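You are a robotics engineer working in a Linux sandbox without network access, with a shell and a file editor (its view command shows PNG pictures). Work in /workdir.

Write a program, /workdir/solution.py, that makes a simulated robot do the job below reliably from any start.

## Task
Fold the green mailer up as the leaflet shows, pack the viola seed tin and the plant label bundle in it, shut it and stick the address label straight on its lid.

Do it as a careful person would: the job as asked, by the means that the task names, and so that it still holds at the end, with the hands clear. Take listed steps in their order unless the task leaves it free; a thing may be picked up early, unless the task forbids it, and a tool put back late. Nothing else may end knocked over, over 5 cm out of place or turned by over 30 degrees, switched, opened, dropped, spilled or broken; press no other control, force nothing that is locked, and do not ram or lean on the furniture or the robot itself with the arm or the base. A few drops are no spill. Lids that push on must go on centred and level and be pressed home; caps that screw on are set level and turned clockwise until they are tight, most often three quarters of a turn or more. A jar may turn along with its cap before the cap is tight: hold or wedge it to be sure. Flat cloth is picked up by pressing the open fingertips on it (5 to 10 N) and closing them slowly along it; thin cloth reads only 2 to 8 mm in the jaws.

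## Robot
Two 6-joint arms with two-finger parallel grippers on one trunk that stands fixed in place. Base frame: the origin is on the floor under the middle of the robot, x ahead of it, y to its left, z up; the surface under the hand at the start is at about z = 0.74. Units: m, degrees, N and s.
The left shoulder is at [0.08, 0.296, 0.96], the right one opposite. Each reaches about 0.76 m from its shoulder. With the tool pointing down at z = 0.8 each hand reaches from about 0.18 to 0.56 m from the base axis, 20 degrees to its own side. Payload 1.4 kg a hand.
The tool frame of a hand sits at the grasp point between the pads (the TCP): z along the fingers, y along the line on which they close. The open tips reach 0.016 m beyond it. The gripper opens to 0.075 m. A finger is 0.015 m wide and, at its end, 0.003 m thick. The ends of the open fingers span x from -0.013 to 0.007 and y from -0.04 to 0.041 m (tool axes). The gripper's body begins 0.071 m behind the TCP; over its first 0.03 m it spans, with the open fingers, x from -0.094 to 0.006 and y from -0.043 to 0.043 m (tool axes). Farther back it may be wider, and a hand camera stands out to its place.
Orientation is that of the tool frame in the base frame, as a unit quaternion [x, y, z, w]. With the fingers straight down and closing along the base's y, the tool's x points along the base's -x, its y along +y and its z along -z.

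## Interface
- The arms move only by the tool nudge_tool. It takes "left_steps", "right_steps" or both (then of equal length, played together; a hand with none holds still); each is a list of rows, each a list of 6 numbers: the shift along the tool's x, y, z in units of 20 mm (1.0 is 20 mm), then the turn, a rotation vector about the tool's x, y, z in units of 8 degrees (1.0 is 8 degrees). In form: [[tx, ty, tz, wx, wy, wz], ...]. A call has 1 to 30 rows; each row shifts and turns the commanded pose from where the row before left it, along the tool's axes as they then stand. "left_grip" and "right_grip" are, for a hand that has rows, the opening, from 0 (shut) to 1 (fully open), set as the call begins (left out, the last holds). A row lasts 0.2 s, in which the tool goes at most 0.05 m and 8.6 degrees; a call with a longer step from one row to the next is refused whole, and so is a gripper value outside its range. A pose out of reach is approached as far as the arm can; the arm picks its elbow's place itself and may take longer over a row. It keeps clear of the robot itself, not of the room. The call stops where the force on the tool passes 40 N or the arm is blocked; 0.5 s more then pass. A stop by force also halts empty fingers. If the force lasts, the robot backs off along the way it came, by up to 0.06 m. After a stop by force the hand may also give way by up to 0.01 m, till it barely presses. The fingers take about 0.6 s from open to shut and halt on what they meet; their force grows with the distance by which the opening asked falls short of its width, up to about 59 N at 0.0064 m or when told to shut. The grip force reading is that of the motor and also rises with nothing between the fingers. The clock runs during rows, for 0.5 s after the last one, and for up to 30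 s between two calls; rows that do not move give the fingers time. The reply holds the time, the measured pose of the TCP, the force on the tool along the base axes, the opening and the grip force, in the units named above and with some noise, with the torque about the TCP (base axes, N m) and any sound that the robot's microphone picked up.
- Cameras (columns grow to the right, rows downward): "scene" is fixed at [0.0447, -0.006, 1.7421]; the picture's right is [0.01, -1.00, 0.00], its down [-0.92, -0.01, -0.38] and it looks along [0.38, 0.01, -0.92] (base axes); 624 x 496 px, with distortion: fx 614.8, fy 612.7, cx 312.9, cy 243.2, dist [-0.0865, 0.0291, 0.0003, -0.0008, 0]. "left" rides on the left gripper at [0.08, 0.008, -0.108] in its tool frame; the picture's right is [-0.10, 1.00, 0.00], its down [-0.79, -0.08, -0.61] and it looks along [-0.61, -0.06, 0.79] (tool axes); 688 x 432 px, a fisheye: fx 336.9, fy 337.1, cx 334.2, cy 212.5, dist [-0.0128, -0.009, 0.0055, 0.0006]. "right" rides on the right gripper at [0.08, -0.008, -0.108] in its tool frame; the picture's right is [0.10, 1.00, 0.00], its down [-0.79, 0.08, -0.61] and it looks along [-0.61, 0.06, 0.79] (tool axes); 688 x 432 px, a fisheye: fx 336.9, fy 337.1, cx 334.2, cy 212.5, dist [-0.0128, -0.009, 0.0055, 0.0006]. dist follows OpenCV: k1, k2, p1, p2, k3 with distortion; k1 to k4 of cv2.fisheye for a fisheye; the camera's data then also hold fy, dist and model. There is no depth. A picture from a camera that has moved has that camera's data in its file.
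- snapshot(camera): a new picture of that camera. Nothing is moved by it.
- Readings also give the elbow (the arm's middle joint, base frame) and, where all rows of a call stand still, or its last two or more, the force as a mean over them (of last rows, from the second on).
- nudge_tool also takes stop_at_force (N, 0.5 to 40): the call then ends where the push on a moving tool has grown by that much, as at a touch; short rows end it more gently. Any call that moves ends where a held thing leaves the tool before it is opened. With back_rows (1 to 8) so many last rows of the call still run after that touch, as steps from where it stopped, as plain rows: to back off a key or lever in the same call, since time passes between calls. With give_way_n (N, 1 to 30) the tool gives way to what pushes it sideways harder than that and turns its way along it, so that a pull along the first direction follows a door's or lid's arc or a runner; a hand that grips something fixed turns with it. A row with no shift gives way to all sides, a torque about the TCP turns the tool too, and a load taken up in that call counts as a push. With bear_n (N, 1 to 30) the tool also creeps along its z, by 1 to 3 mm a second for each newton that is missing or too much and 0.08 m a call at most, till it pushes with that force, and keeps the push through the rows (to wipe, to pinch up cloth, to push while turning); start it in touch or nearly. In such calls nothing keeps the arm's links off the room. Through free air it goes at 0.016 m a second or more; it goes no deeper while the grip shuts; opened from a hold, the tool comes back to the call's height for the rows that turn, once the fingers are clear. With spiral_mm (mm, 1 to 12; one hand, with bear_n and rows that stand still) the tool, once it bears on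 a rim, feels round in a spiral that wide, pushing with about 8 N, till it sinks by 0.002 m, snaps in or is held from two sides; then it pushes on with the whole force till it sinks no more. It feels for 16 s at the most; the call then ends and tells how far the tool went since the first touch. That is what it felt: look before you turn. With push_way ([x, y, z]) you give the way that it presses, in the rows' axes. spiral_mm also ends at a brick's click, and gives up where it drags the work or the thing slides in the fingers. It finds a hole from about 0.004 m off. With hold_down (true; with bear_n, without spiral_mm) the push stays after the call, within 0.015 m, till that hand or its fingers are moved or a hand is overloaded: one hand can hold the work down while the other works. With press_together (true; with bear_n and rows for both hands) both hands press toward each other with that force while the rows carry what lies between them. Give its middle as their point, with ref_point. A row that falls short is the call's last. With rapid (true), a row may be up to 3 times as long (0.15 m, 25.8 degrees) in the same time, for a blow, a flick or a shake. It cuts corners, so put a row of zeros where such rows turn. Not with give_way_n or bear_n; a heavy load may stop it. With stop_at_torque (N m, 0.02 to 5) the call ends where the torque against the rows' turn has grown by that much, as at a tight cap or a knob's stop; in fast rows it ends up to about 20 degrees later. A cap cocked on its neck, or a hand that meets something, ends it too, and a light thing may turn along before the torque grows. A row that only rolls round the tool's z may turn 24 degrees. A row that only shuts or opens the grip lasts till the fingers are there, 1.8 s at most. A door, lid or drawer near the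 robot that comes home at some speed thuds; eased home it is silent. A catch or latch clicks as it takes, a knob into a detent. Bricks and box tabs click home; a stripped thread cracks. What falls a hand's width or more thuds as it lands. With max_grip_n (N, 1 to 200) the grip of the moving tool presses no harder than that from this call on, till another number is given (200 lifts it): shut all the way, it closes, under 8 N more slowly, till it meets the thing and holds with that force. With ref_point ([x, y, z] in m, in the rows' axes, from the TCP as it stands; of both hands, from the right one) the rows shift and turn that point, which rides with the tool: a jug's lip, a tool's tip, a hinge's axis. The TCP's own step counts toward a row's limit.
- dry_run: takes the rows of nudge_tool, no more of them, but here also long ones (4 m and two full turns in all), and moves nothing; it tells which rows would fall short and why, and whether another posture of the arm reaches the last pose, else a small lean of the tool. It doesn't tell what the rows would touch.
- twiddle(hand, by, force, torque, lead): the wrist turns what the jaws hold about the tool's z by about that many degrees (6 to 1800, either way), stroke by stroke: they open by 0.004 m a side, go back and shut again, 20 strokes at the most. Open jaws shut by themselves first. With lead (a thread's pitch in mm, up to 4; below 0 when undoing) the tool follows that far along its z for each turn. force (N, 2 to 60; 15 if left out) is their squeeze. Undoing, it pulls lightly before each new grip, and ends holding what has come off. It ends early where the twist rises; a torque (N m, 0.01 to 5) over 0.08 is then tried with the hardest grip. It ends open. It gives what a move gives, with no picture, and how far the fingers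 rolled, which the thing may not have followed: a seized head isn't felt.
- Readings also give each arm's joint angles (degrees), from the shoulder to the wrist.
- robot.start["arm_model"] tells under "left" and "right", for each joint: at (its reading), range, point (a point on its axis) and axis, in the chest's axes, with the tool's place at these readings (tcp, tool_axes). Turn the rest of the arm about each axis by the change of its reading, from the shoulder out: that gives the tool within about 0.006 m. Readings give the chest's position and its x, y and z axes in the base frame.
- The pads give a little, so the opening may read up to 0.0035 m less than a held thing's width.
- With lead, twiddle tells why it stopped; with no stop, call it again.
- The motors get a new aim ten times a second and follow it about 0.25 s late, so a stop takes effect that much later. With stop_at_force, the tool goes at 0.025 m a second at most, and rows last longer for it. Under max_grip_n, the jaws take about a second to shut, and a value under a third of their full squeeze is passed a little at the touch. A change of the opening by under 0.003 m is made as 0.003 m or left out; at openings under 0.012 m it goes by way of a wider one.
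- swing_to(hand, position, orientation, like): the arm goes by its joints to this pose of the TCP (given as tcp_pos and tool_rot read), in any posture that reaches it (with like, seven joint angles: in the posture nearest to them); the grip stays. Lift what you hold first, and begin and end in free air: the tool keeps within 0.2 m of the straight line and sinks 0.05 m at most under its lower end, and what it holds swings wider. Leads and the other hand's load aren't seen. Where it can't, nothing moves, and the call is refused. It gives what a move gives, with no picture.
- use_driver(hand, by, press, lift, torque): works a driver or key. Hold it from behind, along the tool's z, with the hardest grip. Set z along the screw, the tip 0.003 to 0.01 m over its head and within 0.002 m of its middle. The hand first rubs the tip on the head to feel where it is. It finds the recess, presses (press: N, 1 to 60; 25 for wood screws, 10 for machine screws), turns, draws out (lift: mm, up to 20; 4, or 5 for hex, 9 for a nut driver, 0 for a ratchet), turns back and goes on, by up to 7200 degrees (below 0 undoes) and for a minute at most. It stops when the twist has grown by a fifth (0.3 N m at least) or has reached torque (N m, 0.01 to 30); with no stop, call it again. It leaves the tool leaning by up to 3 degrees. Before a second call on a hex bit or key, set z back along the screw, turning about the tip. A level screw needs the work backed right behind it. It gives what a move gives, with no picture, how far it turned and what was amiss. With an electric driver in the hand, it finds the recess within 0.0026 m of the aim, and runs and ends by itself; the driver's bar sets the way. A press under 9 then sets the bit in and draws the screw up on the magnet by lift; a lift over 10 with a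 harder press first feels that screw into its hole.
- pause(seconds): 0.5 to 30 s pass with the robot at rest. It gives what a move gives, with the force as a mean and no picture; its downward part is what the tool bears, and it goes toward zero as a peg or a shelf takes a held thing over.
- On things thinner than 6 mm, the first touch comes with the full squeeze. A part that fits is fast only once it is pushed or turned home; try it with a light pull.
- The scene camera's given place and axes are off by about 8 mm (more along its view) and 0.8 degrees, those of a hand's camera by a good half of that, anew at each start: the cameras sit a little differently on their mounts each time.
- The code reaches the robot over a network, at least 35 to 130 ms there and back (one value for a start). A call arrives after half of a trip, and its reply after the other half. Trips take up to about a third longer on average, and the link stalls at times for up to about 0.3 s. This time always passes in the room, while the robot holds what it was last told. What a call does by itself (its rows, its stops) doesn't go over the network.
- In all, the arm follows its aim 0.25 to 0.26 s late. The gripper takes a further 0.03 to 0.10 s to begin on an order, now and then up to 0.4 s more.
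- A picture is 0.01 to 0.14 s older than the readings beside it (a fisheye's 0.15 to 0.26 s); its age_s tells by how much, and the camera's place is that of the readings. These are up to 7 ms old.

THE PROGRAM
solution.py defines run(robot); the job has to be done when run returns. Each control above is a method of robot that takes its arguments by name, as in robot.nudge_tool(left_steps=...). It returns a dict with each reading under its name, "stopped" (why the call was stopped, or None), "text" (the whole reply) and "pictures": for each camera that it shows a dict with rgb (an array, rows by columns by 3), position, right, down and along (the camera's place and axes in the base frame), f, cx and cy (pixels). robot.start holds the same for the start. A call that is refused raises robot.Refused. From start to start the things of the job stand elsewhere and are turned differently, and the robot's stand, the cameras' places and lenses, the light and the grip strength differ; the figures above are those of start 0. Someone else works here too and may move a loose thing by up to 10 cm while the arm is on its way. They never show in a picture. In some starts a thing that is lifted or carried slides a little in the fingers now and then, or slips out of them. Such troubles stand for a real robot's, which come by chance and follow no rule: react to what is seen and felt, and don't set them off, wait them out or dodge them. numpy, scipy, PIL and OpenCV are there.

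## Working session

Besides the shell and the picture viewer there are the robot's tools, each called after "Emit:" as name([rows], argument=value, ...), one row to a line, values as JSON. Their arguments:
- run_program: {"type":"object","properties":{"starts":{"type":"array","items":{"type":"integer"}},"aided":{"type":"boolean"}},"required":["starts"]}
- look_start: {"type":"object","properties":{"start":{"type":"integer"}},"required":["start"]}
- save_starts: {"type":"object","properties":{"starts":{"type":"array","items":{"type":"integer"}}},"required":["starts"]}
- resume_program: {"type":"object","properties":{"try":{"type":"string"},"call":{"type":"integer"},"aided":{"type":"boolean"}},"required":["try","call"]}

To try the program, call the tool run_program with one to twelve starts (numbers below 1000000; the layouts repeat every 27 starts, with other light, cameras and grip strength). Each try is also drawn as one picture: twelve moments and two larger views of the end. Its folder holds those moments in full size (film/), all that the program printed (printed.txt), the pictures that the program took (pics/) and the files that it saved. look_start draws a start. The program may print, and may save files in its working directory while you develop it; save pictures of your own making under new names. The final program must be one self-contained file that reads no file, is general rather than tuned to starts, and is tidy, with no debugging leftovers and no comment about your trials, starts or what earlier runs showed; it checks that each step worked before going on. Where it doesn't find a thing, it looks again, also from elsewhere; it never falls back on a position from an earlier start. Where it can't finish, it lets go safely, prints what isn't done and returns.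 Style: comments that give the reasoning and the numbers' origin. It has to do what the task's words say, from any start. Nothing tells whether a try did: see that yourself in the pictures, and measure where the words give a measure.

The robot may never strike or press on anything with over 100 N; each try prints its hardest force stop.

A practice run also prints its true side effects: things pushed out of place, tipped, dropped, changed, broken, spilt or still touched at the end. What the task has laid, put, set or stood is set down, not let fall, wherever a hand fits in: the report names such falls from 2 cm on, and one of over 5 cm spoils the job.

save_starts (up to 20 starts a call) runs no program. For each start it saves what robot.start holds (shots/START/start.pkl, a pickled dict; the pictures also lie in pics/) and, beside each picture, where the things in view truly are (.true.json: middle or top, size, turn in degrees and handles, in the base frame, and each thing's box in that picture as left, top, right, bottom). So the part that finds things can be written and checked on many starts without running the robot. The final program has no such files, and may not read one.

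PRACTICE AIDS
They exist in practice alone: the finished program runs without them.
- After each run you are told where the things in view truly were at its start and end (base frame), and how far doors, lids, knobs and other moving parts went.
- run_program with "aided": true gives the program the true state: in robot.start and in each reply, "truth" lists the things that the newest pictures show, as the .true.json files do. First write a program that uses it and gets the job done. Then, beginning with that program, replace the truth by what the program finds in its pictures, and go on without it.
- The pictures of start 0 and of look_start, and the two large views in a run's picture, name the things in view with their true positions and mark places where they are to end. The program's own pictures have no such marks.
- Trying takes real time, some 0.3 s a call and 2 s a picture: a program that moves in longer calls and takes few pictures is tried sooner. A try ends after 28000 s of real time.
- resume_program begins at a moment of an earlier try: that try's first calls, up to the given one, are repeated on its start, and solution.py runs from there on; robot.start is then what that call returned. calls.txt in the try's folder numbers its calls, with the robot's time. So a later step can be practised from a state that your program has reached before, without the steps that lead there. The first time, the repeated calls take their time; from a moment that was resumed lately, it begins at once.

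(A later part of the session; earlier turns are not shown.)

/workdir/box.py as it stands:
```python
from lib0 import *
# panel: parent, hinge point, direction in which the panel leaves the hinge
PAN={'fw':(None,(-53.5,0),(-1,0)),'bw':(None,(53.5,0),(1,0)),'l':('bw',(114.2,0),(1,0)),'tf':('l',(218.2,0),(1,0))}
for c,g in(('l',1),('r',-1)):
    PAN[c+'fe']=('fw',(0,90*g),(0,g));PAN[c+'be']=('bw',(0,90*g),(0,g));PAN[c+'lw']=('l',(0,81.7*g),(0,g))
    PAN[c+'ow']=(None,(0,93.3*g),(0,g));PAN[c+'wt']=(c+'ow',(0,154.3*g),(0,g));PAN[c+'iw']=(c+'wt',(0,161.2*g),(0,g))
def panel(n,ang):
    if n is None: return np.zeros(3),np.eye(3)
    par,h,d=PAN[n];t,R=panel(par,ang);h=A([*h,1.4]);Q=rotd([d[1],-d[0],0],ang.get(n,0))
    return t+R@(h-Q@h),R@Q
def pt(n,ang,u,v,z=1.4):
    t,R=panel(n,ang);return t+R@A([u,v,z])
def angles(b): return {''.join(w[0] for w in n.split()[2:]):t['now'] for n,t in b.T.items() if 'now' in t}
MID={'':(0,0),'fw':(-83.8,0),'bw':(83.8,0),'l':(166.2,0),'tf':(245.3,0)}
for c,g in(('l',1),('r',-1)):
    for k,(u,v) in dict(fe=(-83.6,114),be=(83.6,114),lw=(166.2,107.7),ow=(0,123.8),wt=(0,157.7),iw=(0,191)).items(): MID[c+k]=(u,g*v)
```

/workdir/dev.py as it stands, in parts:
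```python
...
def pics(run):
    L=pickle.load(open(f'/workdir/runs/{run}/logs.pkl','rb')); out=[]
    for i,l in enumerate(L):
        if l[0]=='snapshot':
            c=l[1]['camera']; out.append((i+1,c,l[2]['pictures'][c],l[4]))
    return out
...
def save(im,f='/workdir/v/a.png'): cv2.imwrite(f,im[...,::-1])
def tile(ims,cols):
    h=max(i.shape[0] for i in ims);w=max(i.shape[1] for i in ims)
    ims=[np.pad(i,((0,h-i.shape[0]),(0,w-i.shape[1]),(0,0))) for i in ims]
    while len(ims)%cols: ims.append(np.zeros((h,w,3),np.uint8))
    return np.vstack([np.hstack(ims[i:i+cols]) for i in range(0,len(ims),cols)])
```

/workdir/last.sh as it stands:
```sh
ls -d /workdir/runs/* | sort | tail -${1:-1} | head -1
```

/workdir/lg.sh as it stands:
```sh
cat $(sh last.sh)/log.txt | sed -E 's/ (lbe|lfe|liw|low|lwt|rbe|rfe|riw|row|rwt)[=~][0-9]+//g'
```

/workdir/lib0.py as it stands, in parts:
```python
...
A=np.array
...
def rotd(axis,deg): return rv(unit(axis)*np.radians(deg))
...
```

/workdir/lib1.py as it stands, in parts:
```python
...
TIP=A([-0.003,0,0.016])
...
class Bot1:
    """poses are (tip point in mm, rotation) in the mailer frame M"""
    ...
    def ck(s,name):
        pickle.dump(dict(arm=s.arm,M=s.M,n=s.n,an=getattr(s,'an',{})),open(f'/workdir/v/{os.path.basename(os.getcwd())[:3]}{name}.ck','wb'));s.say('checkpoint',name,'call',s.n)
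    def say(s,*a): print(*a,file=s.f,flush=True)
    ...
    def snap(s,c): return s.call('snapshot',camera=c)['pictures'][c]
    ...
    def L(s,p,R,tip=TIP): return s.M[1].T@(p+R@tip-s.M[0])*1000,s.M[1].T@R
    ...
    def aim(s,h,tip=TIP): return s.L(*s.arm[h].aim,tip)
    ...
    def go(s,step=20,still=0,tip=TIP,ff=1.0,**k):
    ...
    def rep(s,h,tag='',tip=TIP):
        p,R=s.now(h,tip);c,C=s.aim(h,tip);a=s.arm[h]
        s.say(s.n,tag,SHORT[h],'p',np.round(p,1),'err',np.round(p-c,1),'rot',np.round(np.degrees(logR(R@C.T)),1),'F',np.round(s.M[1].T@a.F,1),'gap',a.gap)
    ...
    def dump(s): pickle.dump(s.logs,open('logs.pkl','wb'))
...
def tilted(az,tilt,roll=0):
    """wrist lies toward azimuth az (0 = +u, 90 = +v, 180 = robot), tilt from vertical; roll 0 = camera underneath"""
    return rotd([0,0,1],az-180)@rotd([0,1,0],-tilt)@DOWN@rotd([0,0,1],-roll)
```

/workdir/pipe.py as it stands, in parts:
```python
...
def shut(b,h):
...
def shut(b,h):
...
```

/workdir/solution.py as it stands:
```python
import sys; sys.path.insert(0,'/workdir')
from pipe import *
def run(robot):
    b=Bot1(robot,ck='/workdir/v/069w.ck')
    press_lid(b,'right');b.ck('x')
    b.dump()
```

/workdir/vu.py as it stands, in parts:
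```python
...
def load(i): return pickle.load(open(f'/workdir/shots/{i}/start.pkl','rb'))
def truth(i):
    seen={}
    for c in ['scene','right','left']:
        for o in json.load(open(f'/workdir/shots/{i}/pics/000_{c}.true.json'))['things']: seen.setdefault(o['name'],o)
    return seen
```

```bash
cd /workdir
python - <<'E'
import json,glob
for f in sorted(glob.glob('shots/18/pics/*.true.json')):
    d=json.load(open(f))
    for t in (d if isinstance(d,list) else d.get('things',d)):
        if 'mailer ' not in t['name'] or 'inside' in t['name']: print(f[-20:],t)
E
cat dev.py vu.py; ls shots/18/pics
```

```text
s/000_left.true.json {'name': 'green mailer', 'centre': [0.361, 0.026, 0.741], 'size': [0.186, 0.107, 0.003], 'yaw': -80.0, 'tilt': 0, 'foot_top_z': [0.74, 0.743], 'box': [97, 65, 260, 196]}
s/000_left.true.json {'name': 'viola seed tin', 'centre': [0.336, 0.333, 0.748], 'size': [0.085, 0.055, 0.017], 'yaw': -84.0, 'tilt': 0, 'foot_top_z': [0.74, 0.757], 'box': [395, 49, 489, 126]}
s/000_left.true.json {'name': 'green mailer inside', 'top': [0.365, 0.027, 0.743], 'size': [0.142, 0.08], 'yaw': -80.0}
s/000_left.true.json {'name': 'plant label bundle', 'centre': [0.573, 0.271, 0.748], 'size': [0.12, 0.022, 0.016], 'yaw': 88.0, 'tilt': 0, 'foot_top_z': [0.74, 0.756], 'box': [346, 246, 432, 269]}
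s/000_left.true.json {'name': 'address label', 'centre': [0.583, -0.3, 0.815], 'size': [0.06, 0.085, 0.0], 'yaw': -84.0, 'tilt': 0, 'foot_top_z': [0.814, 0.816], 'box': [50, 279, 93, 316]}
/000_right.true.json {'name': 'green mailer', 'centre': [0.361, 0.026, 0.741], 'size': [0.186, 0.107, 0.003], 'yaw': -80.0, 'tilt': 0, 'foot_top_z': [0.74, 0.743], 'box': [334, 110, 492, 194]}
/000_right.true.json {'name': 'viola seed tin', 'centre': [0.336, 0.333, 0.748], 'size': [0.085, 0.055, 0.017], 'yaw': -84.0, 'tilt': 0, 'foot_top_z': [0.74, 0.757], 'box': [566, 161, 619, 200]}
/000_right.true.json {'name': 'green mailer inside', 'top': [0.365, 0.027, 0.743], 'size': [0.142, 0.08], 'yaw': -80.0}
/000_right.true.json {'name': 'plant label bundle', 'centre': [0.573, 0.271, 0.748], 'size': [0.12, 0.022, 0.016], 'yaw': 88.0, 'tilt': 0, 'foot_top_z': [0.74, 0.756], 'box': [486, 270, 530, 294]}
/000_right.true.json {'name': 'address label', 'centre': [0.583, -0.3, 0.815], 'size': [0.06, 0.085, 0.0], 'yaw': -84.0, 'tilt': 0, 'foot_top_z': [0.814, 0.816]}
/000_scene.true.json {'name': 'green mailer', 'centre': [0.361, 0.026, 0.741], 'size': [0.186, 0.107, 0.003], 'yaw': -80.0, 'tilt': 0, 'foot_top_z': [0.74, 0.743], 'box': [234, 254, 326, 320]}
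/000_scene.true.json {'name': 'viola seed tin', 'centre': [0.336, 0.333, 0.748], 'size': [0.085, 0.055, 0.017], 'yaw': -84.0, 'tilt': 0, 'foot_top_z': [0.74, 0.757], 'box': [114, 283, 154, 315]}
/000_scene.true.json {'name': 'green mailer inside', 'top': [0.365, 0.027, 0.743], 'size': [0.142, 0.08], 'yaw': -80.0}
/000_scene.true.json {'name': 'plant label bundle', 'centre': [0.573, 0.271, 0.748], 'size': [0.12, 0.022, 0.016], 'yaw': 88.0, 'tilt': 0, 'foot_top_z': [0.74, 0.756], 'box': [143, 181, 196, 194]}
/000_scene.true.json {'name': 'address label', 'centre': [0.583, -0.3, 0.815], 'size': [0.06, 0.085, 0.0], 'yaw': -84.0, 'tilt': 0, 'foot_top_z': [0.814, 0.816], 'box': [424, 144, 461, 187]}
import sys; sys.path.insert(0,'/workdir')
from lib0 import *
def pics(run):
    L=pickle.load(open(f'/workdir/runs/{run}/logs.pkl','rb')); out=[]
    for i,l in enumerate(L):
        if l[0]=='snapshot':
            c=l[1]['camera']; out.append((i+1,c,l[2]['pictures'][c],l[4]))
    return out
def rect(cam,T,ur=(-0.14,0.30),vr=(-0.25,0.25),res=0.0004,z=0.003):
    u=np.arange(ur[1],ur[0],-res);v=np.arange(vr[1],vr[0],-res)
    U,V=np.meshgrid(u,v,indexing='ij');P=np.stack([U.ravel(),V.ravel(),np.full(U.size,z)],1)@T[1].T+T[0]
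    px=project(cam,P).astype(np.float32).reshape(*U.shape,2)
    return cv2.remap(cam['rgb'],px[...,0],px[...,1],cv2.INTER_CUBIC)
def save(im,f='/workdir/v/a.png'): cv2.imwrite(f,im[...,::-1])
def tile(ims,cols):
    h=max(i.shape[0] for i in ims);w=max(i.shape[1] for i in ims)
    ims=[np.pad(i,((0,h-i.shape[0]),(0,w-i.shape[1]),(0,0))) for i in ims]
    while len(ims)%cols: ims.append(np.zeros((h,w,3),np.uint8))
    return np.vstack([np.hstack(ims[i:i+cols]) for i in range(0,len(ims),cols)])
import pickle, json, numpy as np, cv2
from PIL import Image
def proj(cam,P):
    P=np.atleast_2d(P)-cam['position']
    x=P@cam['right'];y=P@cam['down'];z=P@cam['along']
    d=cam.get('dist',[0]*5)
    if cam.get('model')=='fisheye':
        r=np.hypot(x,y)+1e-12;th=np.arctan2(r,z)
        td=th*(1+d[0]*th**2+d[1]*th**4+d[2]*th**6+d[3]*th**8)
        u,v=x/r*td,y/r*td
    else:
        a,b=x/z,y/z;r2=a*a+b*b;k=1+d[0]*r2+d[1]*r2**2+d[4]*r2**3
        u=a*k+2*d[2]*a*b+d[3]*(r2+2*a*a);v=b*k+d[2]*(r2+2*b*b)+2*d[3]*a*b
    return np.stack([cam['f']*u+cam['cx'],cam.get('fy',cam['f'])*v+cam['cy']],-1)
def load(i): return pickle.load(open(f'/workdir/shots/{i}/start.pkl','rb'))
def truth(i):
    seen={}
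    for c in ['scene','right','left']:
        for o in json.load(open(f'/workdir/shots/{i}/pics/000_{c}.true.json'))['things']: seen.setdefault(o['name'],o)
    return seen
000_left.json
000_left.png
000_left.true.json
000_right.json
000_right.png
000_right.true.json
000_scene.json
000_scene.png
000_scene.true.json
```

```bash
cd /workdir; cat > exp/e56.py <<'E'
import sys; sys.path.insert(0,'/workdir')
from pipe import *
def run(robot):
    b=Bot1(robot,ck='/workdir/v/070x.ck')
    b.M=(A([0,0,0.74]),np.eye(3))
    b.go(left=[([560,80,230],tilted(180,62,0))],left_grip=1,step=40);b.snap('left')
    b.go(left=[([400,250,200],tilted(180,10,0))],right=[([480,-300,150],tilted(180,45,0))],right_grip=1,step=40);b.snap('right')
    b.go(right=[([500,-300,110],tilted(180,58,0))],step=40);b.snap('right')
    b.say(b.T['address label'],b.T['label feeder']);b.say([t for t in b.T if 'mailer' not in t])
    b.dump()
E
cp exp/e56.py solution.py
```

```text
(no output)
```

Emit:
resume_program(try="070_start18", call=266, aided=true)

```text
start 18: the program ran to its end; ended at 708 s after 6 calls; force stops 0; side effects: none; picture: runs/071_start18/film.png
truly, at the start (base frame, m): green mailer middle [0.361, 0.026, 0.741], turned -80.0 degrees; viola seed tin middle [0.336, 0.333, 0.748], turned -84.0 degrees; green mailer inside top [0.365, 0.027, 0.743], turned -80.0 degrees; plant label bundle middle [0.573, 0.271, 0.748], turned 88.0 degrees; address label middle [0.583, -0.3, 0.815], turned -84.0 degrees; green mailer left inner wall middle [0.327, 0.214, 0.741], turned to 0.0 degrees (shut 90.0, open 0.0); green mailer left wall top middle [0.333, 0.182, 0.741], turned to 0.0 degrees (shut 90.0, open 0.0); green mailer left outer wall middle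 [0.339, 0.148, 0.741], turned to -0.0 degrees (shut 90.0, open 0.0); green mailer left front ear middle [0.259, 0.123, 0.741], turned to -0.0 degrees (shut 90.0, open 0.0); green mailer left back ear middle [0.422, 0.152, 0.741], turned to 0.0 degrees (shut 90.0, open 0.0); green mailer right front ear middle [0.3, -0.1, 0.741], turned to -0.0 degrees (shut 90.0, open 0.0); green mailer front wall middle [0.278, 0.011, 0.741], turned to 0.0 degrees (shut 90.0, open 0.0); green mailer right outer wall middle [0.383, -0.096, 0.741], turned to -0.0 degrees (shut 90.0, open 0.0); green mailer right wall top middle [0.389, -0.129, 0.741], turned to 0.0 degrees (shut 90.0, open 0.0); green mailer right inner wall middle [0.395, -0.162, 0.741], turned to 0.0 degrees (shut 90.0, open 0.0); green mailer left lid wing middle [0.506, 0.158, 0.741], turned to 0.0 degrees (shut 90.0, open 0.0)
truly, at the end (base frame, m): viola seed tin middle [0.336, 0.333, 0.748], turned -84.0 degrees; plant label bundle middle [0.573, 0.271, 0.748], turned 88.0 degrees; address label middle [0.583, -0.3, 0.815], turned -84.0 degrees; label feeder middle [0.623, -0.296, 0.777], turned -84.0 degrees; green mailer left wall top middle [0.366, 0.096, 0.803], turned to 84.5 degrees (shut 90.0, open 0.0); green mailer right wall top middle [0.377, -0.084, 0.803], turned to 83.6 degrees (shut 90.0, open 0.0); green mailer left outer wall middle [0.366, 0.099, 0.772], turned to 89.6 degrees (shut 90.0, open 0.0); green mailer left inner wall middle [0.366, 0.092, 0.773], turned to 94.8 degrees (shut 90.0, open 0.0); green mailer right outer wall middle [0.378, -0.088, 0.772], turned to 89.6 degrees (shut 90.0, open 0.0); green mailer right inner wall middle [0.377, -0.081, 0.773], turned to 95.7 degrees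 (shut 90.0, open 0.0); green mailer lid middle [0.372, 0.006, 0.8], turned to 91.3 degrees (shut 90.0, open 0.0); green mailer back wall middle [0.424, 0.009, 0.772], turned to 91.2 degrees (shut 90.0, open 0.0); green mailer front wall middle [0.318, 0.002, 0.772], turned to 89.2 degrees (shut 90.0, open 0.0); cover card middle [0.408, 0.535, 0.751], turned -89.0 degrees; pink blotter middle [0.323, 0.535, 0.751], turned -91.0 degrees; batten rest middle [0.456, 0.535, 0.744], turned -90.0 degrees
truly, parts that move: green mailer left inner wall turns from 90 (shut) to 0 (open) degrees: 0 at the start, 0 to 94.8 on the way, 94.8 at the end; green mailer left wall top turns from 90 (shut) to 0 (open) degrees: 0 at the start, 0 to 84.5 on the way, 84.5 at the end; green mailer left outer wall turns from 90 (shut) to 0 (open) degrees: -0 at the start, -0 to 89.6 on the way, 89.6 at the end; green mailer left front ear turns from 90 (shut) to 0 (open) degrees: -0 at the start, -0 to -0 on the way, -0 at the end; green mailer left back ear turns from 90 (shut) to 0 (open) degrees: 0 at the start, 0 to 0 on the way, 0 at the end; green mailer right front ear turns from 90 (shut) to 0 (open) degrees: -0 at the start, -0 to -0 on the way, -0 at the end; green mailer front wall turns from 90 (shut) to 0 (open) degrees: 0 at the start, 0 to 89.8 on the way, 89.2 at the end; green mailer right outer wall turns from 90 (shut) to 0 (open) degrees: -0 at the start, -0 to 89.6 on the way, 89.6 at the end
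```

```bash
cd /workdir; sh lg.sh; python - <<'E'
from dev import *
import subprocess
run=subprocess.check_output('sh last.sh',shell=True,text=True).strip().split('/')[-1]
ims=[(255*(k['rgb']/255.)**0.7).astype(np.uint8) for n,c,k,r in pics(run)]
save(tile(ims,2))
E
```

```text
{'name': 'address label', 'centre': [0.583, -0.3, 0.815], 'size': [0.06, 0.085, 0.0], 'yaw': -84.0, 'tilt': 0, 'foot_top_z': [0.814, 0.816]} {'name': 'label feeder', 'centre': [0.623, -0.296, 0.777], 'size': [0.12, 0.118, 0.075], 'yaw': -84.0, 'tilt': 0, 'foot_top_z': [0.74, 0.815]}
['viola seed tin', 'plant label bundle', 'address label', 'leaflet', 'label feeder', 'cover card', 'pink blotter', 'batten rest']
```

View /workdir/v/a.png

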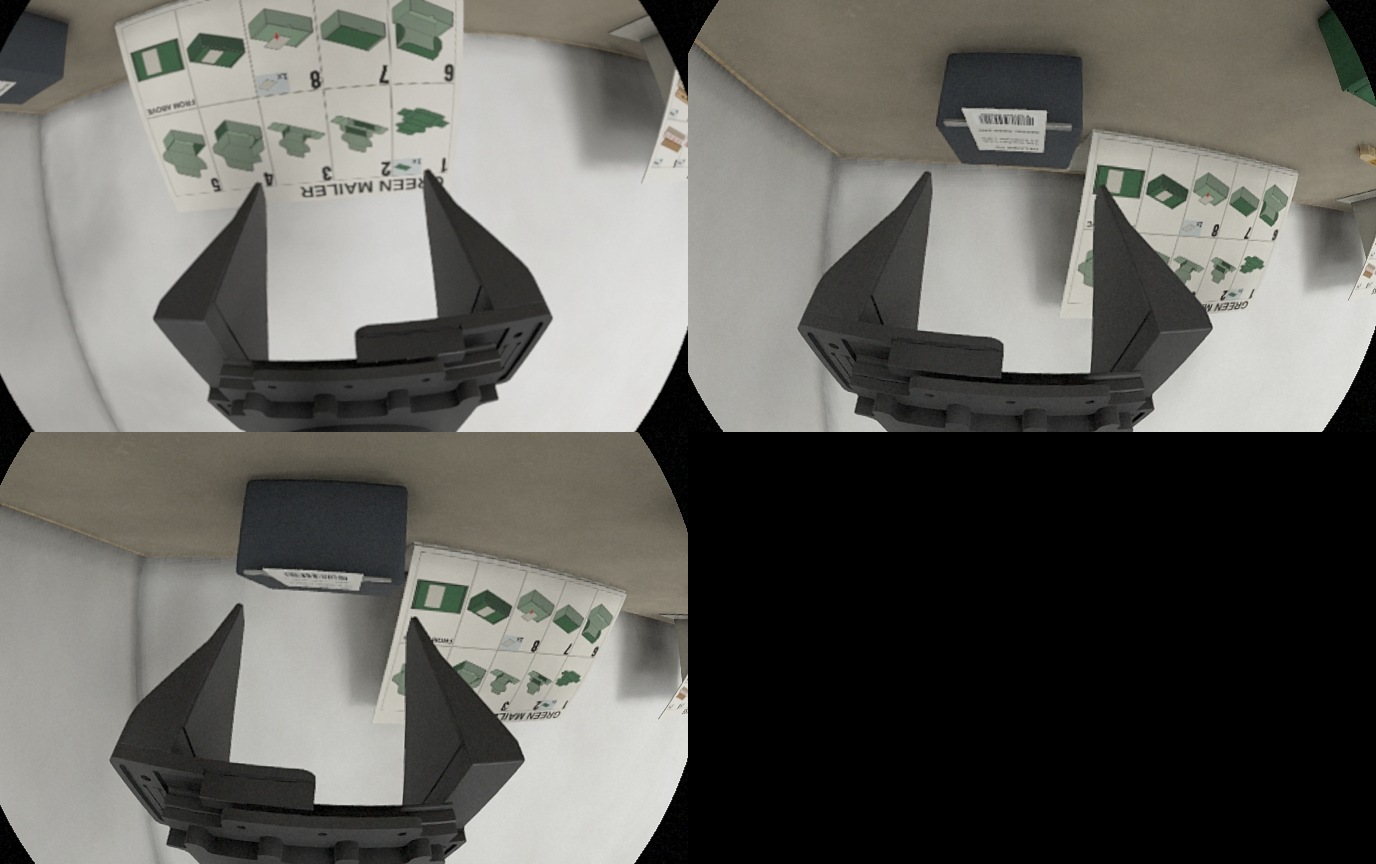

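```bash
cd /workdir; python - <<'E'
from dev import *
import vu
P=pics('071_start18');im=P[0][2]['rgb'][::-1,::-1]
a=cv2.resize(im[310:432,350:570],None,fx=4,fy=4,interpolation=cv2.INTER_CUBIC)
ims=[]
for i in (0,1,3,7,12,18,22,25):
    s=vu.load(i)['pictures']['scene'];t=vu.truth(i).get('leaflet')
    o=[x for x in __import__('json').load(open(f'shots/{i}/pics/000_scene.true.json'))['things'] if x['name']=='leaflet']
    print(i,o[0] if o else None)
    if o:
        l,tp,r,b=o[0]['box'];w=r-l;c=s['rgb'][max(0,int(b-0.36*w)):b,int(l+0.38*w):r];ims.append(cv2.resize(c,(330,190),interpolation=cv2.INTER_CUBIC))
save(tile([a,tile(ims,4)],1))
E
```

```text
0 None
1 None
3 None
7 None
12 None
18 None
22 None
25 NoneTraceback (most recent call last):
  File "<stdin>", line 12, in <module>
  File "/workdir/dev.py", line 16, in tile
    h=max(i.shape[0] for i in ims);w=max(i.shape[1] for i in ims)
ValueError: max() iterable argument is empty
```

View /workdir/v/a.png

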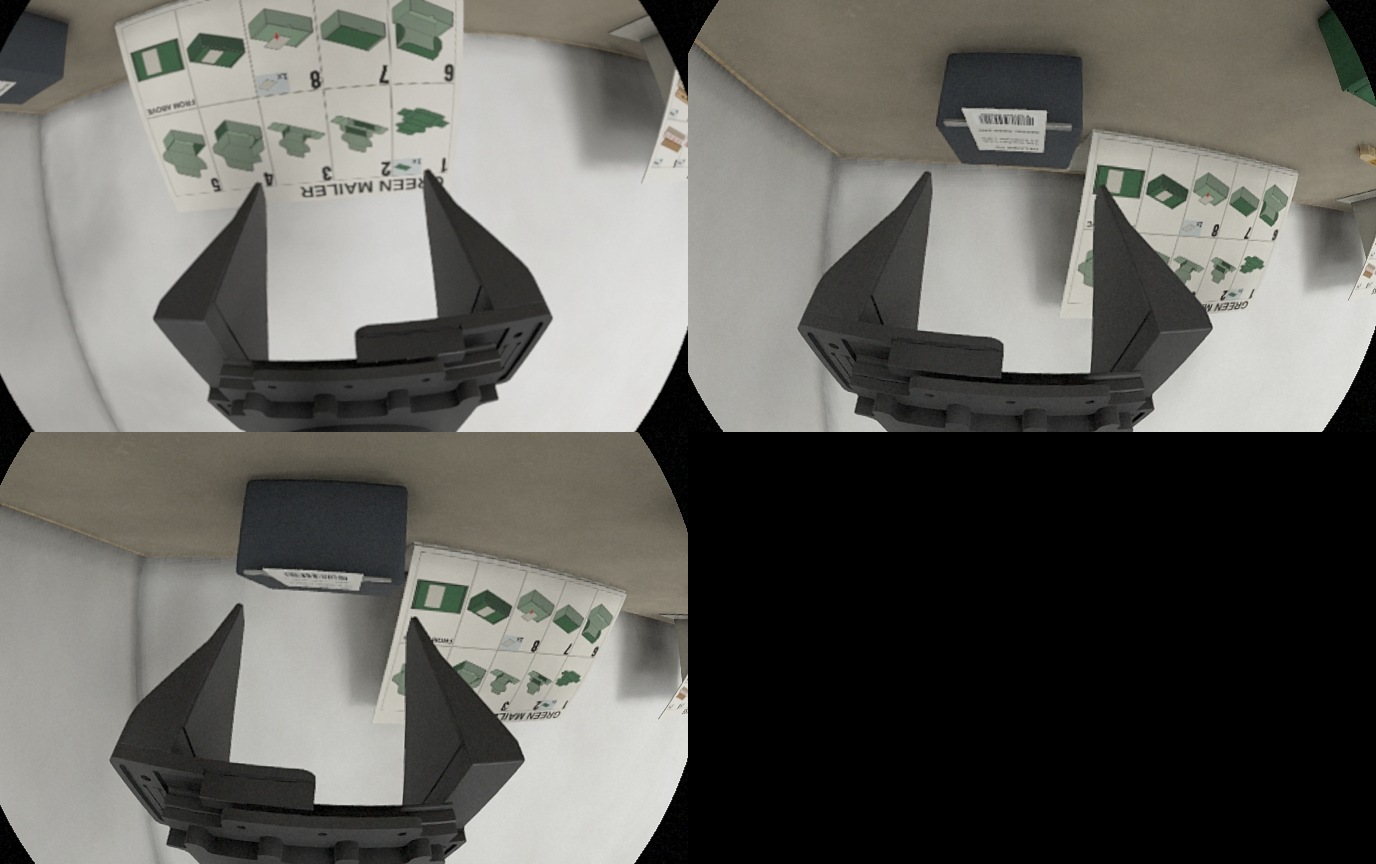

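```bash
cd /workdir; python - <<'E'
from dev import *
import vu
P=pics('071_start18');im=P[0][2]['rgb'][::-1,::-1]
a=cv2.resize(im[310:432,350:570],None,fx=3,fy=3,interpolation=cv2.INTER_CUBIC)
ims=[]
for i in range(0,27,2):
    s=vu.load(i)['pictures']['scene'];m=vu.truth(i)['green mailer']
    g=s['rgb'].astype(int);k=((g[...,1]-g[...,0])>18)&(g.sum(2)<260);k=cv2.morphologyEx(k.astype(np.uint8),cv2.MORPH_CLOSE,np.ones((3,3)))
    n,lab,st,ce=cv2.connectedComponentsWithStats(k);c=[j for j in range(1,n) if 100<st[j,4]<900 and ce[j,1]<200]
    if not c: continue
    j=max(c,key=lambda j:ce[j,0]+ce[j,1]);x,y=ce[j].astype(int);w=max(st[j,2],20)
    cr=s['rgb'][max(0,y-int(.7*w)):y+int(.7*w),x-int(2.2*w):x+w];ims.append(cv2.resize(cr,(260,114),interpolation=cv2.INTER_CUBIC))
save(tile([a,tile(ims,3)],2))
E
```

```text
(no output)
```

View /workdir/v/a.png

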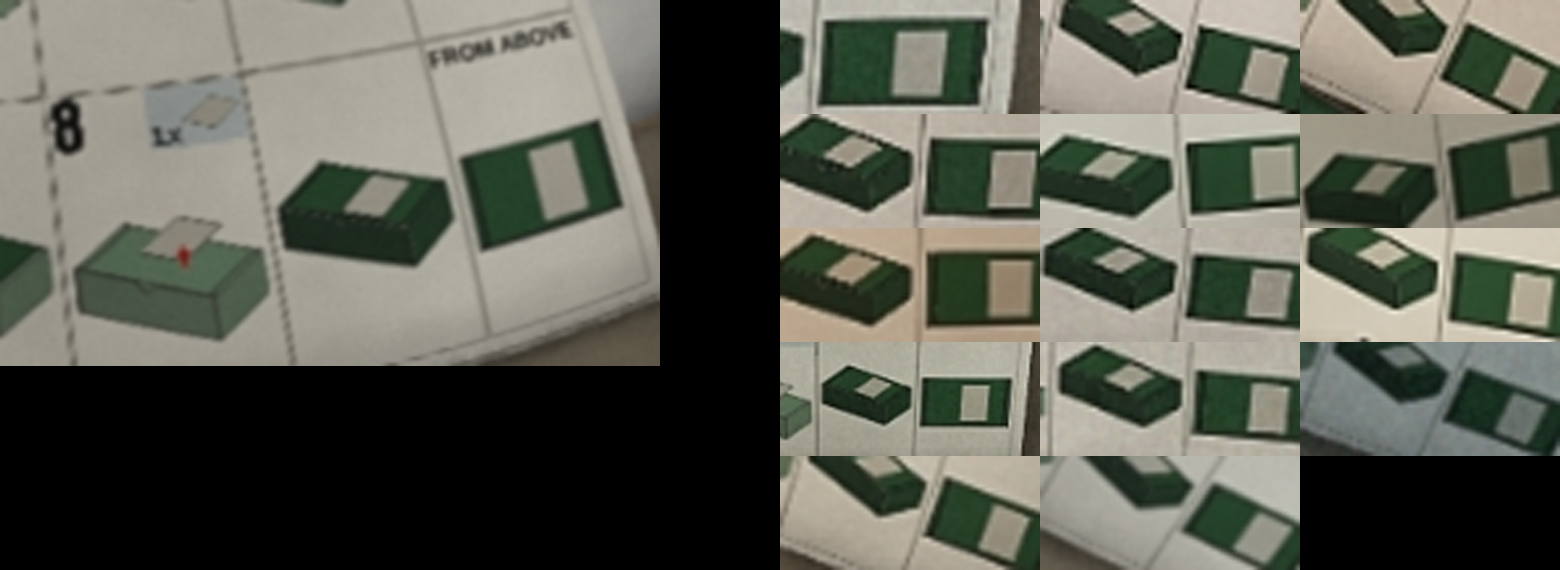

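```bash
cd /workdir; cat > g17.py <<'E'
from geo import *
import vu
def rch(K,P,R):
    w=P-0.17*R[:,2]-0.044*R[:,0];az=np.arctan2(w[1]-K.pt[0][1],w[0]-0.06);best=-999
    for j7 in(0,1.3,-1.3):
        q,e=K.ik(P,R,A([-az,0.6,1.7,0.3,1.57,j7]),it=50)
        lo=K.lim[:,0].copy();lo[2]=np.radians(15)
        m=np.degrees(np.minimum(q-lo,K.lim[:,1]-q)).min() if e<1e-3 else -e*1000
        if m>best: best=m;bq=q
    return best,bq
if __name__=='__main__':
  for i in range(27):
    T=vu.truth(i);s=vu.load(i);m=T['green mailer']
    if 'address label' not in T: print(i,'none');continue
    t=T['address label'];yaw=t['yaw']+90;c=A(t['centre']);d=rotd([0,0,1],yaw)[:,0];e=c-0.030*d;K=Kin(s['arm_model']['right']);out=[]
    for tau in(20,35,50,65):
        out.append(max(round(rch(K,e-R@TIP,R)[0]) for R in(tilted(180+yaw,tau,90),tilted(180+yaw,tau,-90))))
    print(i,'M',m['centre'][:2],m['yaw']+90,'L',c[:2],yaw,out,'tin',T['viola seed tin']['centre'][:2] if 'viola seed tin' in T else None,T['viola seed tin']['yaw'] if 'viola seed tin' in T else None,'B',T['plant label bundle']['centre'][:2] if 'plant label bundle' in T else None,T['plant label bundle']['yaw'] if 'plant label bundle' in T else None)
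E
python g17.py
```

```text
0 M [0.262, 0.03] 6.0 L [ 0.48 -0.25] 25.0 [56, 43, 31, 23] tin [0.348, 0.322] -77.0 B [0.457, 0.369] -151.0
1 M [0.343, -0.104] -15.0 L [ 0.31 -0.45] -31.0 [23, 8, -59, -194] tin [0.35, 0.261] -95.0 B [0.423, 0.219] -75.0
2 M [0.365, -0.032] 13.0 L [ 0.46 -0.36] 19.0 [60, 46, 35, 28] tin [0.429, 0.368] -160.0 B [0.458, 0.235] 170.0
3 M [0.267, 0.081] 8.0 L [ 0.41 -0.24] -12.0 [45, 31, 20, 13] tin [0.291, 0.385] -10.0 B [0.489, 0.293] 153.0
4 M [0.444, -0.137] -6.0 L [ 0.38 -0.44] -28.0 [37, 21, 8, -45] tin [0.356, 0.216] -117.0 B [0.564, 0.184] 107.0
5 M [0.411, 0.044] -21.0 L [ 0.6  -0.28] -20.0 [48, 57, 54, 44] tin [0.37, 0.423] -71.0 B [0.398, 0.319] -26.0
6 M [0.394, 0.012] -9.0 L [ 0.62 -0.22] -4.0 [46, 45, 43, 39] tin [0.43, 0.302] 36.0 B [0.597, 0.277] -156.0
7 M [0.319, 0.037] -8.0 L [ 0.37 -0.28] -1.0 [28, 13, -4, -90] tin [0.314, 0.444] -5.0 B [0.495, 0.25] 23.0
8 M [0.291, 0.1] -24.0 L [ 0.39 -0.29] -10.0 [35, 21, 8, -6] tin [0.523, 0.278] 9.0 B [0.279, 0.403] 143.0
9 M [0.314, -0.061] 27.0 L [ 0.47 -0.33] -21.0 [55, 41, 28, 21] tin [0.262, 0.291] 75.0 B [0.44, 0.319] -145.0
10 M [0.406, 0.1] 13.0 L [ 0.57 -0.27] -16.0 [54, 54, 51, 38] tin [0.427, 0.393] 10.0 B [0.592, 0.329] -180.0
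11 M [0.43, -0.149] 15.0 L [ 0.6  -0.36] 26.0 [40, 64, 53, 43] tin [0.385, 0.247] -30.0 B [0.567, 0.11] 60.0
12 M [0.37, 0.127] 32.0 L [ 0.53 -0.21] -25.0 [50, 61, 49, 37] tin [0.335, 0.412] 59.0 B [0.477, 0.458] -79.0
13 M [0.351, 0.188] -4.0 L [ 0.61 -0.24] 25.0 [47, 53, 50, 44] tin [0.361, 0.48] 113.0 B [0.606, 0.406] -110.0
14 M [0.411, 0.073] 25.0 L [ 0.58 -0.24] -28.0 [44, 63, 51, 40] tin [0.407, 0.384] 114.0 B [0.511, 0.346] 97.0
15 M [0.365, 0.149] -21.0 L [ 0.52 -0.13] -4.0 [55, 61, 52, 41] tin [0.273, 0.47] -131.0 B [0.537, 0.429] -106.0
16 M [0.244, 0.044] 7.0 L [ 0.4  -0.35] 26.0 [48, 37, 29, 23] tin [0.441, 0.274] -28.0 B [0.472, 0.398] -174.0
17 M [0.328, 0.018] 9.0 L [ 0.49 -0.35] -4.0 [37, 37, 25, 11] tin [0.374, 0.387] 14.0 B [0.445, 0.254] 43.0
18 M [0.361, 0.026] 10.0 L [ 0.58 -0.3 ] 6.0 [40, 39, 38, 29] tin [0.336, 0.333] -84.0 B [0.573, 0.271] 88.0
19 M [0.359, 0.004] -16.0 L [ 0.51 -0.25] -29.0 [54, 61, 48, 36] tin [0.331, 0.298] 172.0 B [0.542, 0.203] 145.0
20 M [0.354, -0.013] -9.0 L [ 0.31 -0.4 ] 25.0 [37, 32, 30, 23] tin [0.385, 0.361] -176.0 B [0.57, 0.198] 178.0
21 M [0.318, 0.061] 30.0 L [ 0.37 -0.29] -13.0 [32, 18, 6, -6] tin [0.247, 0.427] 122.0 B [0.462, 0.414] -141.0
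22 M [0.375, -0.008] 12.0 L [ 0.37 -0.43] -23.0 [32, 16, 2, -92] tin [0.336, 0.322] 127.0 B [0.521, 0.248] 28.0
23 M [0.373, -0.06] 16.0 L [ 0.48 -0.33] 0.0 [40, 38, 24, 11] tin [0.405, 0.265] 66.0 B [0.557, 0.219] -26.0
24 M [0.386, 0.042] -34.0 L [ 0.52 -0.41] 2.0 [51, 50, 41, 28] tin [0.335, 0.32] -94.0 B [0.439, 0.267] 76.0
25 M [0.319, -0.019] 21.0 L [ 0.48 -0.33] 33.0 [56, 58, 46, 33] tin [0.472, 0.281] -87.0 B [0.269, 0.278] -33.0
26 M [0.283, 0.176] -1.0 L [ 0.39 -0.25] -11.0 [38, 25, 14, 7] tin [0.284, 0.469] -146.0 B [0.423, 0.414] 161.0
```

```bash
cd /workdir; cat > exp/e57.py <<'E'
import sys; sys.path.insert(0,'/workdir')
from pipe import *
def run(robot):
    b=Bot1(robot,ck='/workdir/v/070x.ck');M=b.M
    b.M=(A([0.583,-0.3,0.815]),rotd([0,0,1],6))
    def st(t):
        b.snap('right');b.rep('right',t);L=b.T['address label'];F=b.T.get('label feeder',{});b.say('   ',L['centre'],L['yaw'],L['tilt'],L['foot_top_z'],L['size'],F.get('centre'),b.r['right_grip_force'])
    R=tilted(180,42,90);b.go(right=[([-110,0,60],R)],right_grip=0.45,step=40);b.say(np.degrees(b.arm['right'].q),R[:,0])
    b.go(right=[([-75,0,2],),([-25,0,0],)],step=10,still=1);st('at')
    b.go(right=[(None,)],right_grip=0,max_grip_n=20,still=6);st('shut');b.ck('y')
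    for p in([-30,0,15],[-35,0,40],[-50,0,80],[-70,0,120]):
        b.go(right=[(p,)],step=10,still=1);st('up')
    b.snap('scene');b.ck('z')
    b.dump()
E
cp exp/e57.py solution.py; cat > hand.py <<'E'
from dev import *
import subprocess
run=subprocess.check_output('sh last.sh',shell=True,text=True).strip().split('/')[-1]
ims=[(255*(k['rgb'][40:330,170:500]/255.)**0.65).astype(np.uint8) for n,c,k,r in pics(run) if c==sys.argv[1]]
save(tile(ims[-8:],4))
E
```

```text
(no output)
```

Emit:
resume_program(try="070_start18", call=266, aided=true)

```text
start 18: the program ran to its end; ended at 718 s after 14 calls; force stops 0; side effects: sp label is still touched; picture: runs/072_start18/film.png
truly, at the start (base frame, m): green mailer middle [0.361, 0.026, 0.741], turned -80.0 degrees; viola seed tin middle [0.336, 0.333, 0.748], turned -84.0 degrees; green mailer inside top [0.365, 0.027, 0.743], turned -80.0 degrees; plant label bundle middle [0.573, 0.271, 0.748], turned 88.0 degrees; address label middle [0.583, -0.3, 0.815], turned -84.0 degrees; green mailer left inner wall middle [0.327, 0.214, 0.741], turned to 0.0 degrees (shut 90.0, open 0.0); green mailer left wall top middle [0.333, 0.182, 0.741], turned to 0.0 degrees (shut 90.0, open 0.0); green mailer left outer wall middle [0.339, 0.148, 0.741], turned to -0.0 degrees (shut 90.0, open 0.0); green mailer left front ear middle [0.259, 0.123, 0.741], turned to -0.0 degrees (shut 90.0, open 0.0); green mailer left back ear middle [0.422, 0.152, 0.741], turned to 0.0 degrees (shut 90.0, open 0.0); green mailer right front ear middle [0.3, -0.1, 0.741], turned to -0.0 degrees (shut 90.0, open 0.0); green mailer front wall middle [0.278, 0.011, 0.741], turned to 0.0 degrees (shut 90.0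, open 0.0); green mailer right outer wall middle [0.383, -0.096, 0.741], turned to -0.0 degrees (shut 90.0, open 0.0); green mailer right wall top middle [0.389, -0.129, 0.741], turned to 0.0 degrees (shut 90.0, open 0.0); green mailer right inner wall middle [0.395, -0.162, 0.741], turned to 0.0 degrees (shut 90.0, open 0.0); green mailer left lid wing middle [0.506, 0.158, 0.741], turned to 0.0 degrees (shut 90.0, open 0.0)
truly, at the end (base frame, m): viola seed tin middle [0.336, 0.333, 0.748], turned -84.0 degrees; plant label bundle middle [0.573, 0.271, 0.748], turned 88.0 degrees; address label middle [0.529, -0.303, 0.909], turned -83.0 degrees; green mailer left wall top middle [0.366, 0.096, 0.803], turned to 84.5 degrees (shut 90.0, open 0.0); green mailer left outer wall middle [0.366, 0.099, 0.772], turned to 89.6 degrees (shut 90.0, open 0.0); green mailer left inner wall middle [0.366, 0.092, 0.773], turned to 94.8 degrees (shut 90.0, open 0.0); green mailer lid middle [0.372, 0.006, 0.8], turned to 91.3 degrees (shut 90.0, open 0.0); green mailer front wall middle [0.318, 0.002, 0.772], turned to 89.2 degrees (shut 90.0, open 0.0); label feeder middle [0.623, -0.296, 0.777], turned -84.0 degrees; green mailer back wall middle [0.424, 0.009, 0.772], turned to 91.2 degrees (shut 90.0, open 0.0); green mailer right wall top middle [0.377, -0.084, 0.803], turned to 83.6 degrees (shut 90.0, open 0.0); green mailer right inner wall middle [0.377, -0.081, 0.773], turned to 95.7 degrees (shut 90.0, open 0.0); green mailer right outer wall middle [0.378, -0.088, 0.772], turned to 89.6 degrees (shut 90.0, open 0.0); pink blotter middle [0.323, 0.535, 0.751], turned -91.0 degrees; cover card middle [0.408, 0.535, 0.751], turned -89.0 degrees; batten rest middle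 [0.456, 0.535, 0.744], turned -90.0 degrees
truly, parts that move: green mailer left inner wall turns from 90 (shut) to 0 (open) degrees: 0 at the start, 0 to 94.8 on the way, 94.8 at the end; green mailer left wall top turns from 90 (shut) to 0 (open) degrees: 0 at the start, 0 to 84.5 on the way, 84.5 at the end; green mailer left outer wall turns from 90 (shut) to 0 (open) degrees: -0 at the start, -0 to 89.6 on the way, 89.6 at the end; green mailer left front ear turns from 90 (shut) to 0 (open) degrees: -0 at the start, -0 to -0 on the way, -0 at the end; green mailer left back ear turns from 90 (shut) to 0 (open) degrees: 0 at the start, 0 to 0 on the way, 0 at the end; green mailer right front ear turns from 90 (shut) to 0 (open) degrees: -0 at the start, -0 to -0 on the way, -0 at the end; green mailer front wall turns from 90 (shut) to 0 (open) degrees: 0 at the start, 0 to 89.2 on the way, 89.2 at the end; green mailer right outer wall turns from 90 (shut) to 0 (open) degrees: -0 at the start, -0 to 89.6 on the way, 89.6 at the end
```

```bash
cd /workdir; sh lg.sh; python hand.py right
```

```text
[  2.8    4.43 138.13  -4.25  86.48 -89.75] [-0. -1. -0.]
269 at R p [-28.    0.8  -7.1] err [-3.   0.8 -7.1] rot [ 0.1  0.8 -0.3] F [-1.7 -0.6  0.5] gap 0.034
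    [0.583, -0.3, 0.815] -84.0 0 [0.814, 0.816] [0.06, 0.085, 0.0] [0.623, -0.296, 0.777] 0.0
271 shut R p [-19.9  -0.8   8.5] err [ 5.1 -0.8  8.5] rot [-0.8 -1.2 -0.7] F [-3.4  1.1  5.2] gap 0.0003
    [0.59, -0.3, 0.826] -83.0 0 [0.815, 0.836] [0.06, 0.085, 0.0] [0.623, -0.296, 0.777] 57.8
checkpoint y call 271
273 up R p [-31.8   0.1  10.8] err [-1.8  0.1 -4.2] rot [-0.5  0.7 -0.5] F [ 1.8  0.  -1.6] gap 0.0003
    [0.578, -0.299, 0.826] -83.0 1 [0.815, 0.837] [0.06, 0.085, 0.0] [0.623, -0.296, 0.777] 58.0
275 up R p [-37.1   0.7  34.7] err [-2.1  0.7 -5.3] rot [-0.2  0.8 -0.4] F [ 0.5  0.  -1.9] gap 0.0003
    [0.57, -0.299, 0.838] -83.0 31 [0.815, 0.861] [0.06, 0.085, 0.0] [0.623, -0.296, 0.777] 58.5
277 up R p [-49.9   0.1  78.3] err [ 0.1  0.1 -1.7] rot [-0.3  0.2 -0.1] F [-0.7 -0.3 -1.3] gap 0.0003
    [0.549, -0.302, 0.871] -83.0 53 [0.837, 0.905] [0.06, 0.085, 0.0] [0.623, -0.296, 0.777] 58.0
279 up R p [-70.3   0.9 116.3] err [-0.3  0.9 -3.7] rot [-0.   0.6 -0.1] F [-0.6 -0.  -0.8] gap 0.0003
    [0.529, -0.303, 0.909] -83.0 53 [0.875, 0.943] [0.06, 0.085, 0.0] [0.623, -0.296, 0.777] 58.1
checkpoint z call 280
```

View /workdir/v/a.png

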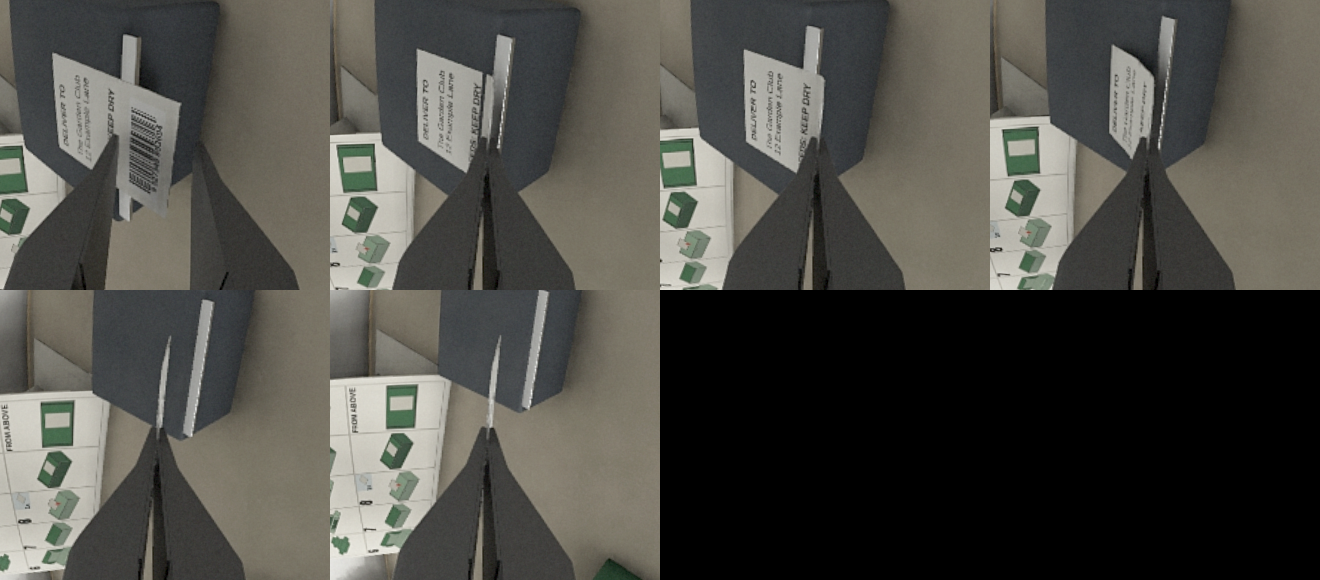

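```bash
cd /workdir
cat > exp/e58.py <<'E'
import sys; sys.path.insert(0,'/workdir')
from pipe import *
def run(robot):
    b=Bot1(robot,ck='/workdir/v/072z.ck');b.M=(A([0.3715,0.0058,0.74]),rotd([0,0,1],3.7))
    def st(t):
        b.snap('right');b.rep('right',t);L=b.T['address label'];b.say('   ',np.round(b.L(A(L['centre']),np.eye(3),np.zeros(3))[0]),L['yaw'],L['tilt'],L['foot_top_z'],L['size'],b.T['green mailer lid']['centre'])
    Rt=lambda t:tilted(180,t,90)
    def P(a,tau,up=0,L=70):
        t=np.radians(a);return A([41.5-L*np.cos(t),-19,61+L*np.sin(t)+up]),Rt(tau)
    b.go(right=[([0,-150,200],Rt(50)),P(37,58,40),P(37,58,10)],step=30,still=1);st('over')
    b.go(right=[P(37,58,-1)],step=4,still=1);st('touch')
    b.go(right=[P(28,60,-1),P(18,62,-1,69)],step=4,still=1);st('half')
    b.go(right=[P(10,62,-1,69),P(4,62,-1,69)],step=4,still=1);st('down');b.ck('a')
    p=b.aim('right')[0];R=Rt(62);y=R[:,1]*np.sign(R[2,1])
    b.go(right=[(p+6*y,None,None,2)],right_grip=12/75,still=2);st('open')
    b.go(right=[(p+6*y+[-12,0,1],)],step=4,still=1);st('back')
    b.go(right=[(p+6*y+[-35,0,2],)],step=4,still=1);st('out');b.ck('b')
    b.go(right=[(p+[-50,0,50],)],step=20,still=1);st('up')
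    b.snap('scene')
    b.dump()
E
cp exp/e58.py solution.py
```

```text
(no output)
```

Emit:
resume_program(try="072_start18", call=280, aided=true)

```text
start 18: the program ran to its end; ended at 734 s after 17 calls; force stops 0; side effects: sp label is still touched; picture: runs/073_start18/film.png
truly, at the start (base frame, m): green mailer middle [0.361, 0.026, 0.741], turned -80.0 degrees; viola seed tin middle [0.336, 0.333, 0.748], turned -84.0 degrees; green mailer inside top [0.365, 0.027, 0.743], turned -80.0 degrees; plant label bundle middle [0.573, 0.271, 0.748], turned 88.0 degrees; address label middle [0.583, -0.3, 0.815], turned -84.0 degrees; green mailer left inner wall middle [0.327, 0.214, 0.741], turned to 0.0 degrees (shut 90.0, open 0.0); green mailer left wall top middle [0.333, 0.182, 0.741], turned to 0.0 degrees (shut 90.0, open 0.0); green mailer left outer wall middle [0.339, 0.148, 0.741], turned to -0.0 degrees (shut 90.0, open 0.0); green mailer left front ear middle [0.259, 0.123, 0.741], turned to -0.0 degrees (shut 90.0, open 0.0); green mailer left back ear middle [0.422, 0.152, 0.741], turned to 0.0 degrees (shut 90.0, open 0.0); green mailer right front ear middle [0.3, -0.1, 0.741], turned to -0.0 degrees (shut 90.0, open 0.0); green mailer front wall middle [0.278, 0.011, 0.741], turned to 0.0 degrees (shut 90.0, open 0.0); green mailer right outer wall middle [0.383, -0.096, 0.741], turned to -0.0 degrees (shut 90.0, open 0.0); green mailer right wall top middle [0.389, -0.129, 0.741], turned to 0.0 degrees (shut 90.0, open 0.0); green mailer right inner wall middle [0.395, -0.162, 0.741], turned to 0.0 degrees (shut 90.0, open 0.0); green mailer left lid wing middle [0.506, 0.158, 0.741], turned to 0.0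 degrees (shut 90.0, open 0.0)
truly, at the end (base frame, m): green mailer middle [0.308, -0.011, 0.751], turned -102.0 degrees; viola seed tin middle [0.336, 0.333, 0.748], turned -84.0 degrees; green mailer inside top [0.312, -0.012, 0.753], turned -102.0 degrees; plant label bundle middle [0.573, 0.271, 0.748], turned 88.0 degrees; address label middle [0.309, -0.028, 0.836], turned -101.0 degrees; green mailer lid middle [0.303, -0.007, 0.811], turned to 90.1 degrees (shut 90.0, open 0.0); green mailer right wall top middle [0.284, -0.095, 0.817], turned to 83.6 degrees (shut 90.0, open 0.0); green mailer tuck flap middle [0.256, 0.001, 0.778], turned to 89.5 degrees (shut 90.0, open 0.0); green mailer front wall middle [0.253, 0.002, 0.776], turned to 89.2 degrees (shut 90.0, open 0.0); green mailer right lid wing middle [0.288, -0.087, 0.793], turned to 96.0 degrees (shut 90.0, open 0.0); green mailer right inner wall middle [0.287, -0.094, 0.787], turned to 95.7 degrees (shut 90.0, open 0.0); green mailer right front ear middle [0.257, -0.091, 0.782], turned to 89.5 degrees (shut 90.0, open 0.0); green mailer back wall middle [0.357, -0.02, 0.787], turned to 91.2 degrees (shut 90.0, open 0.0); green mailer right outer wall middle [0.285, -0.101, 0.786], turned to 89.6 degrees (shut 90.0, open 0.0); green mailer left wall top middle [0.322, 0.081, 0.808], turned to 84.5 degrees (shut 90.0, open 0.0); green mailer left outer wall middle [0.325, 0.082, 0.777], turned to 89.6 degrees (shut 90.0, open 0.0)
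truly, parts that move: green mailer left inner wall turns from 90 (shut) to 0 (open) degrees: 0 at the start, 0 to 94.8 on the way, 94.8 at the end; green mailer left wall top turns from 90 (shut) to 0 (open) degrees: 0 at the start, 0 to 84.5 on the way, 84.5 at the end; green mailer left outer wall turns from 90 (shut) to 0 (open) degrees: -0 at the start, -0 to 89.6 on the way, 89.6 at the end; green mailer left front ear turns from 90 (shut) to 0 (open) degrees: -0 at the start, -0 to -0 on the way, -0 at the end; green mailer left back ear turns from 90 (shut) to 0 (open) degrees: 0 at the start, 0 to 0 on the way, 0 at the end; green mailer right front ear turns from 90 (shut) to 0 (open) degrees: -0 at the start, -0 to 89.5 on the way, 89.5 at the end; green mailer front wall turns from 90 (shut) to 0 (open) degrees: 0 at the start, 0 to 89.2 on the way, 89.2 at the end; green mailer right outer wall turns from 90 (shut) to 0 (open) degrees: -0 at the start, -0 to 89.6 on the way, 89.6 at the end
```

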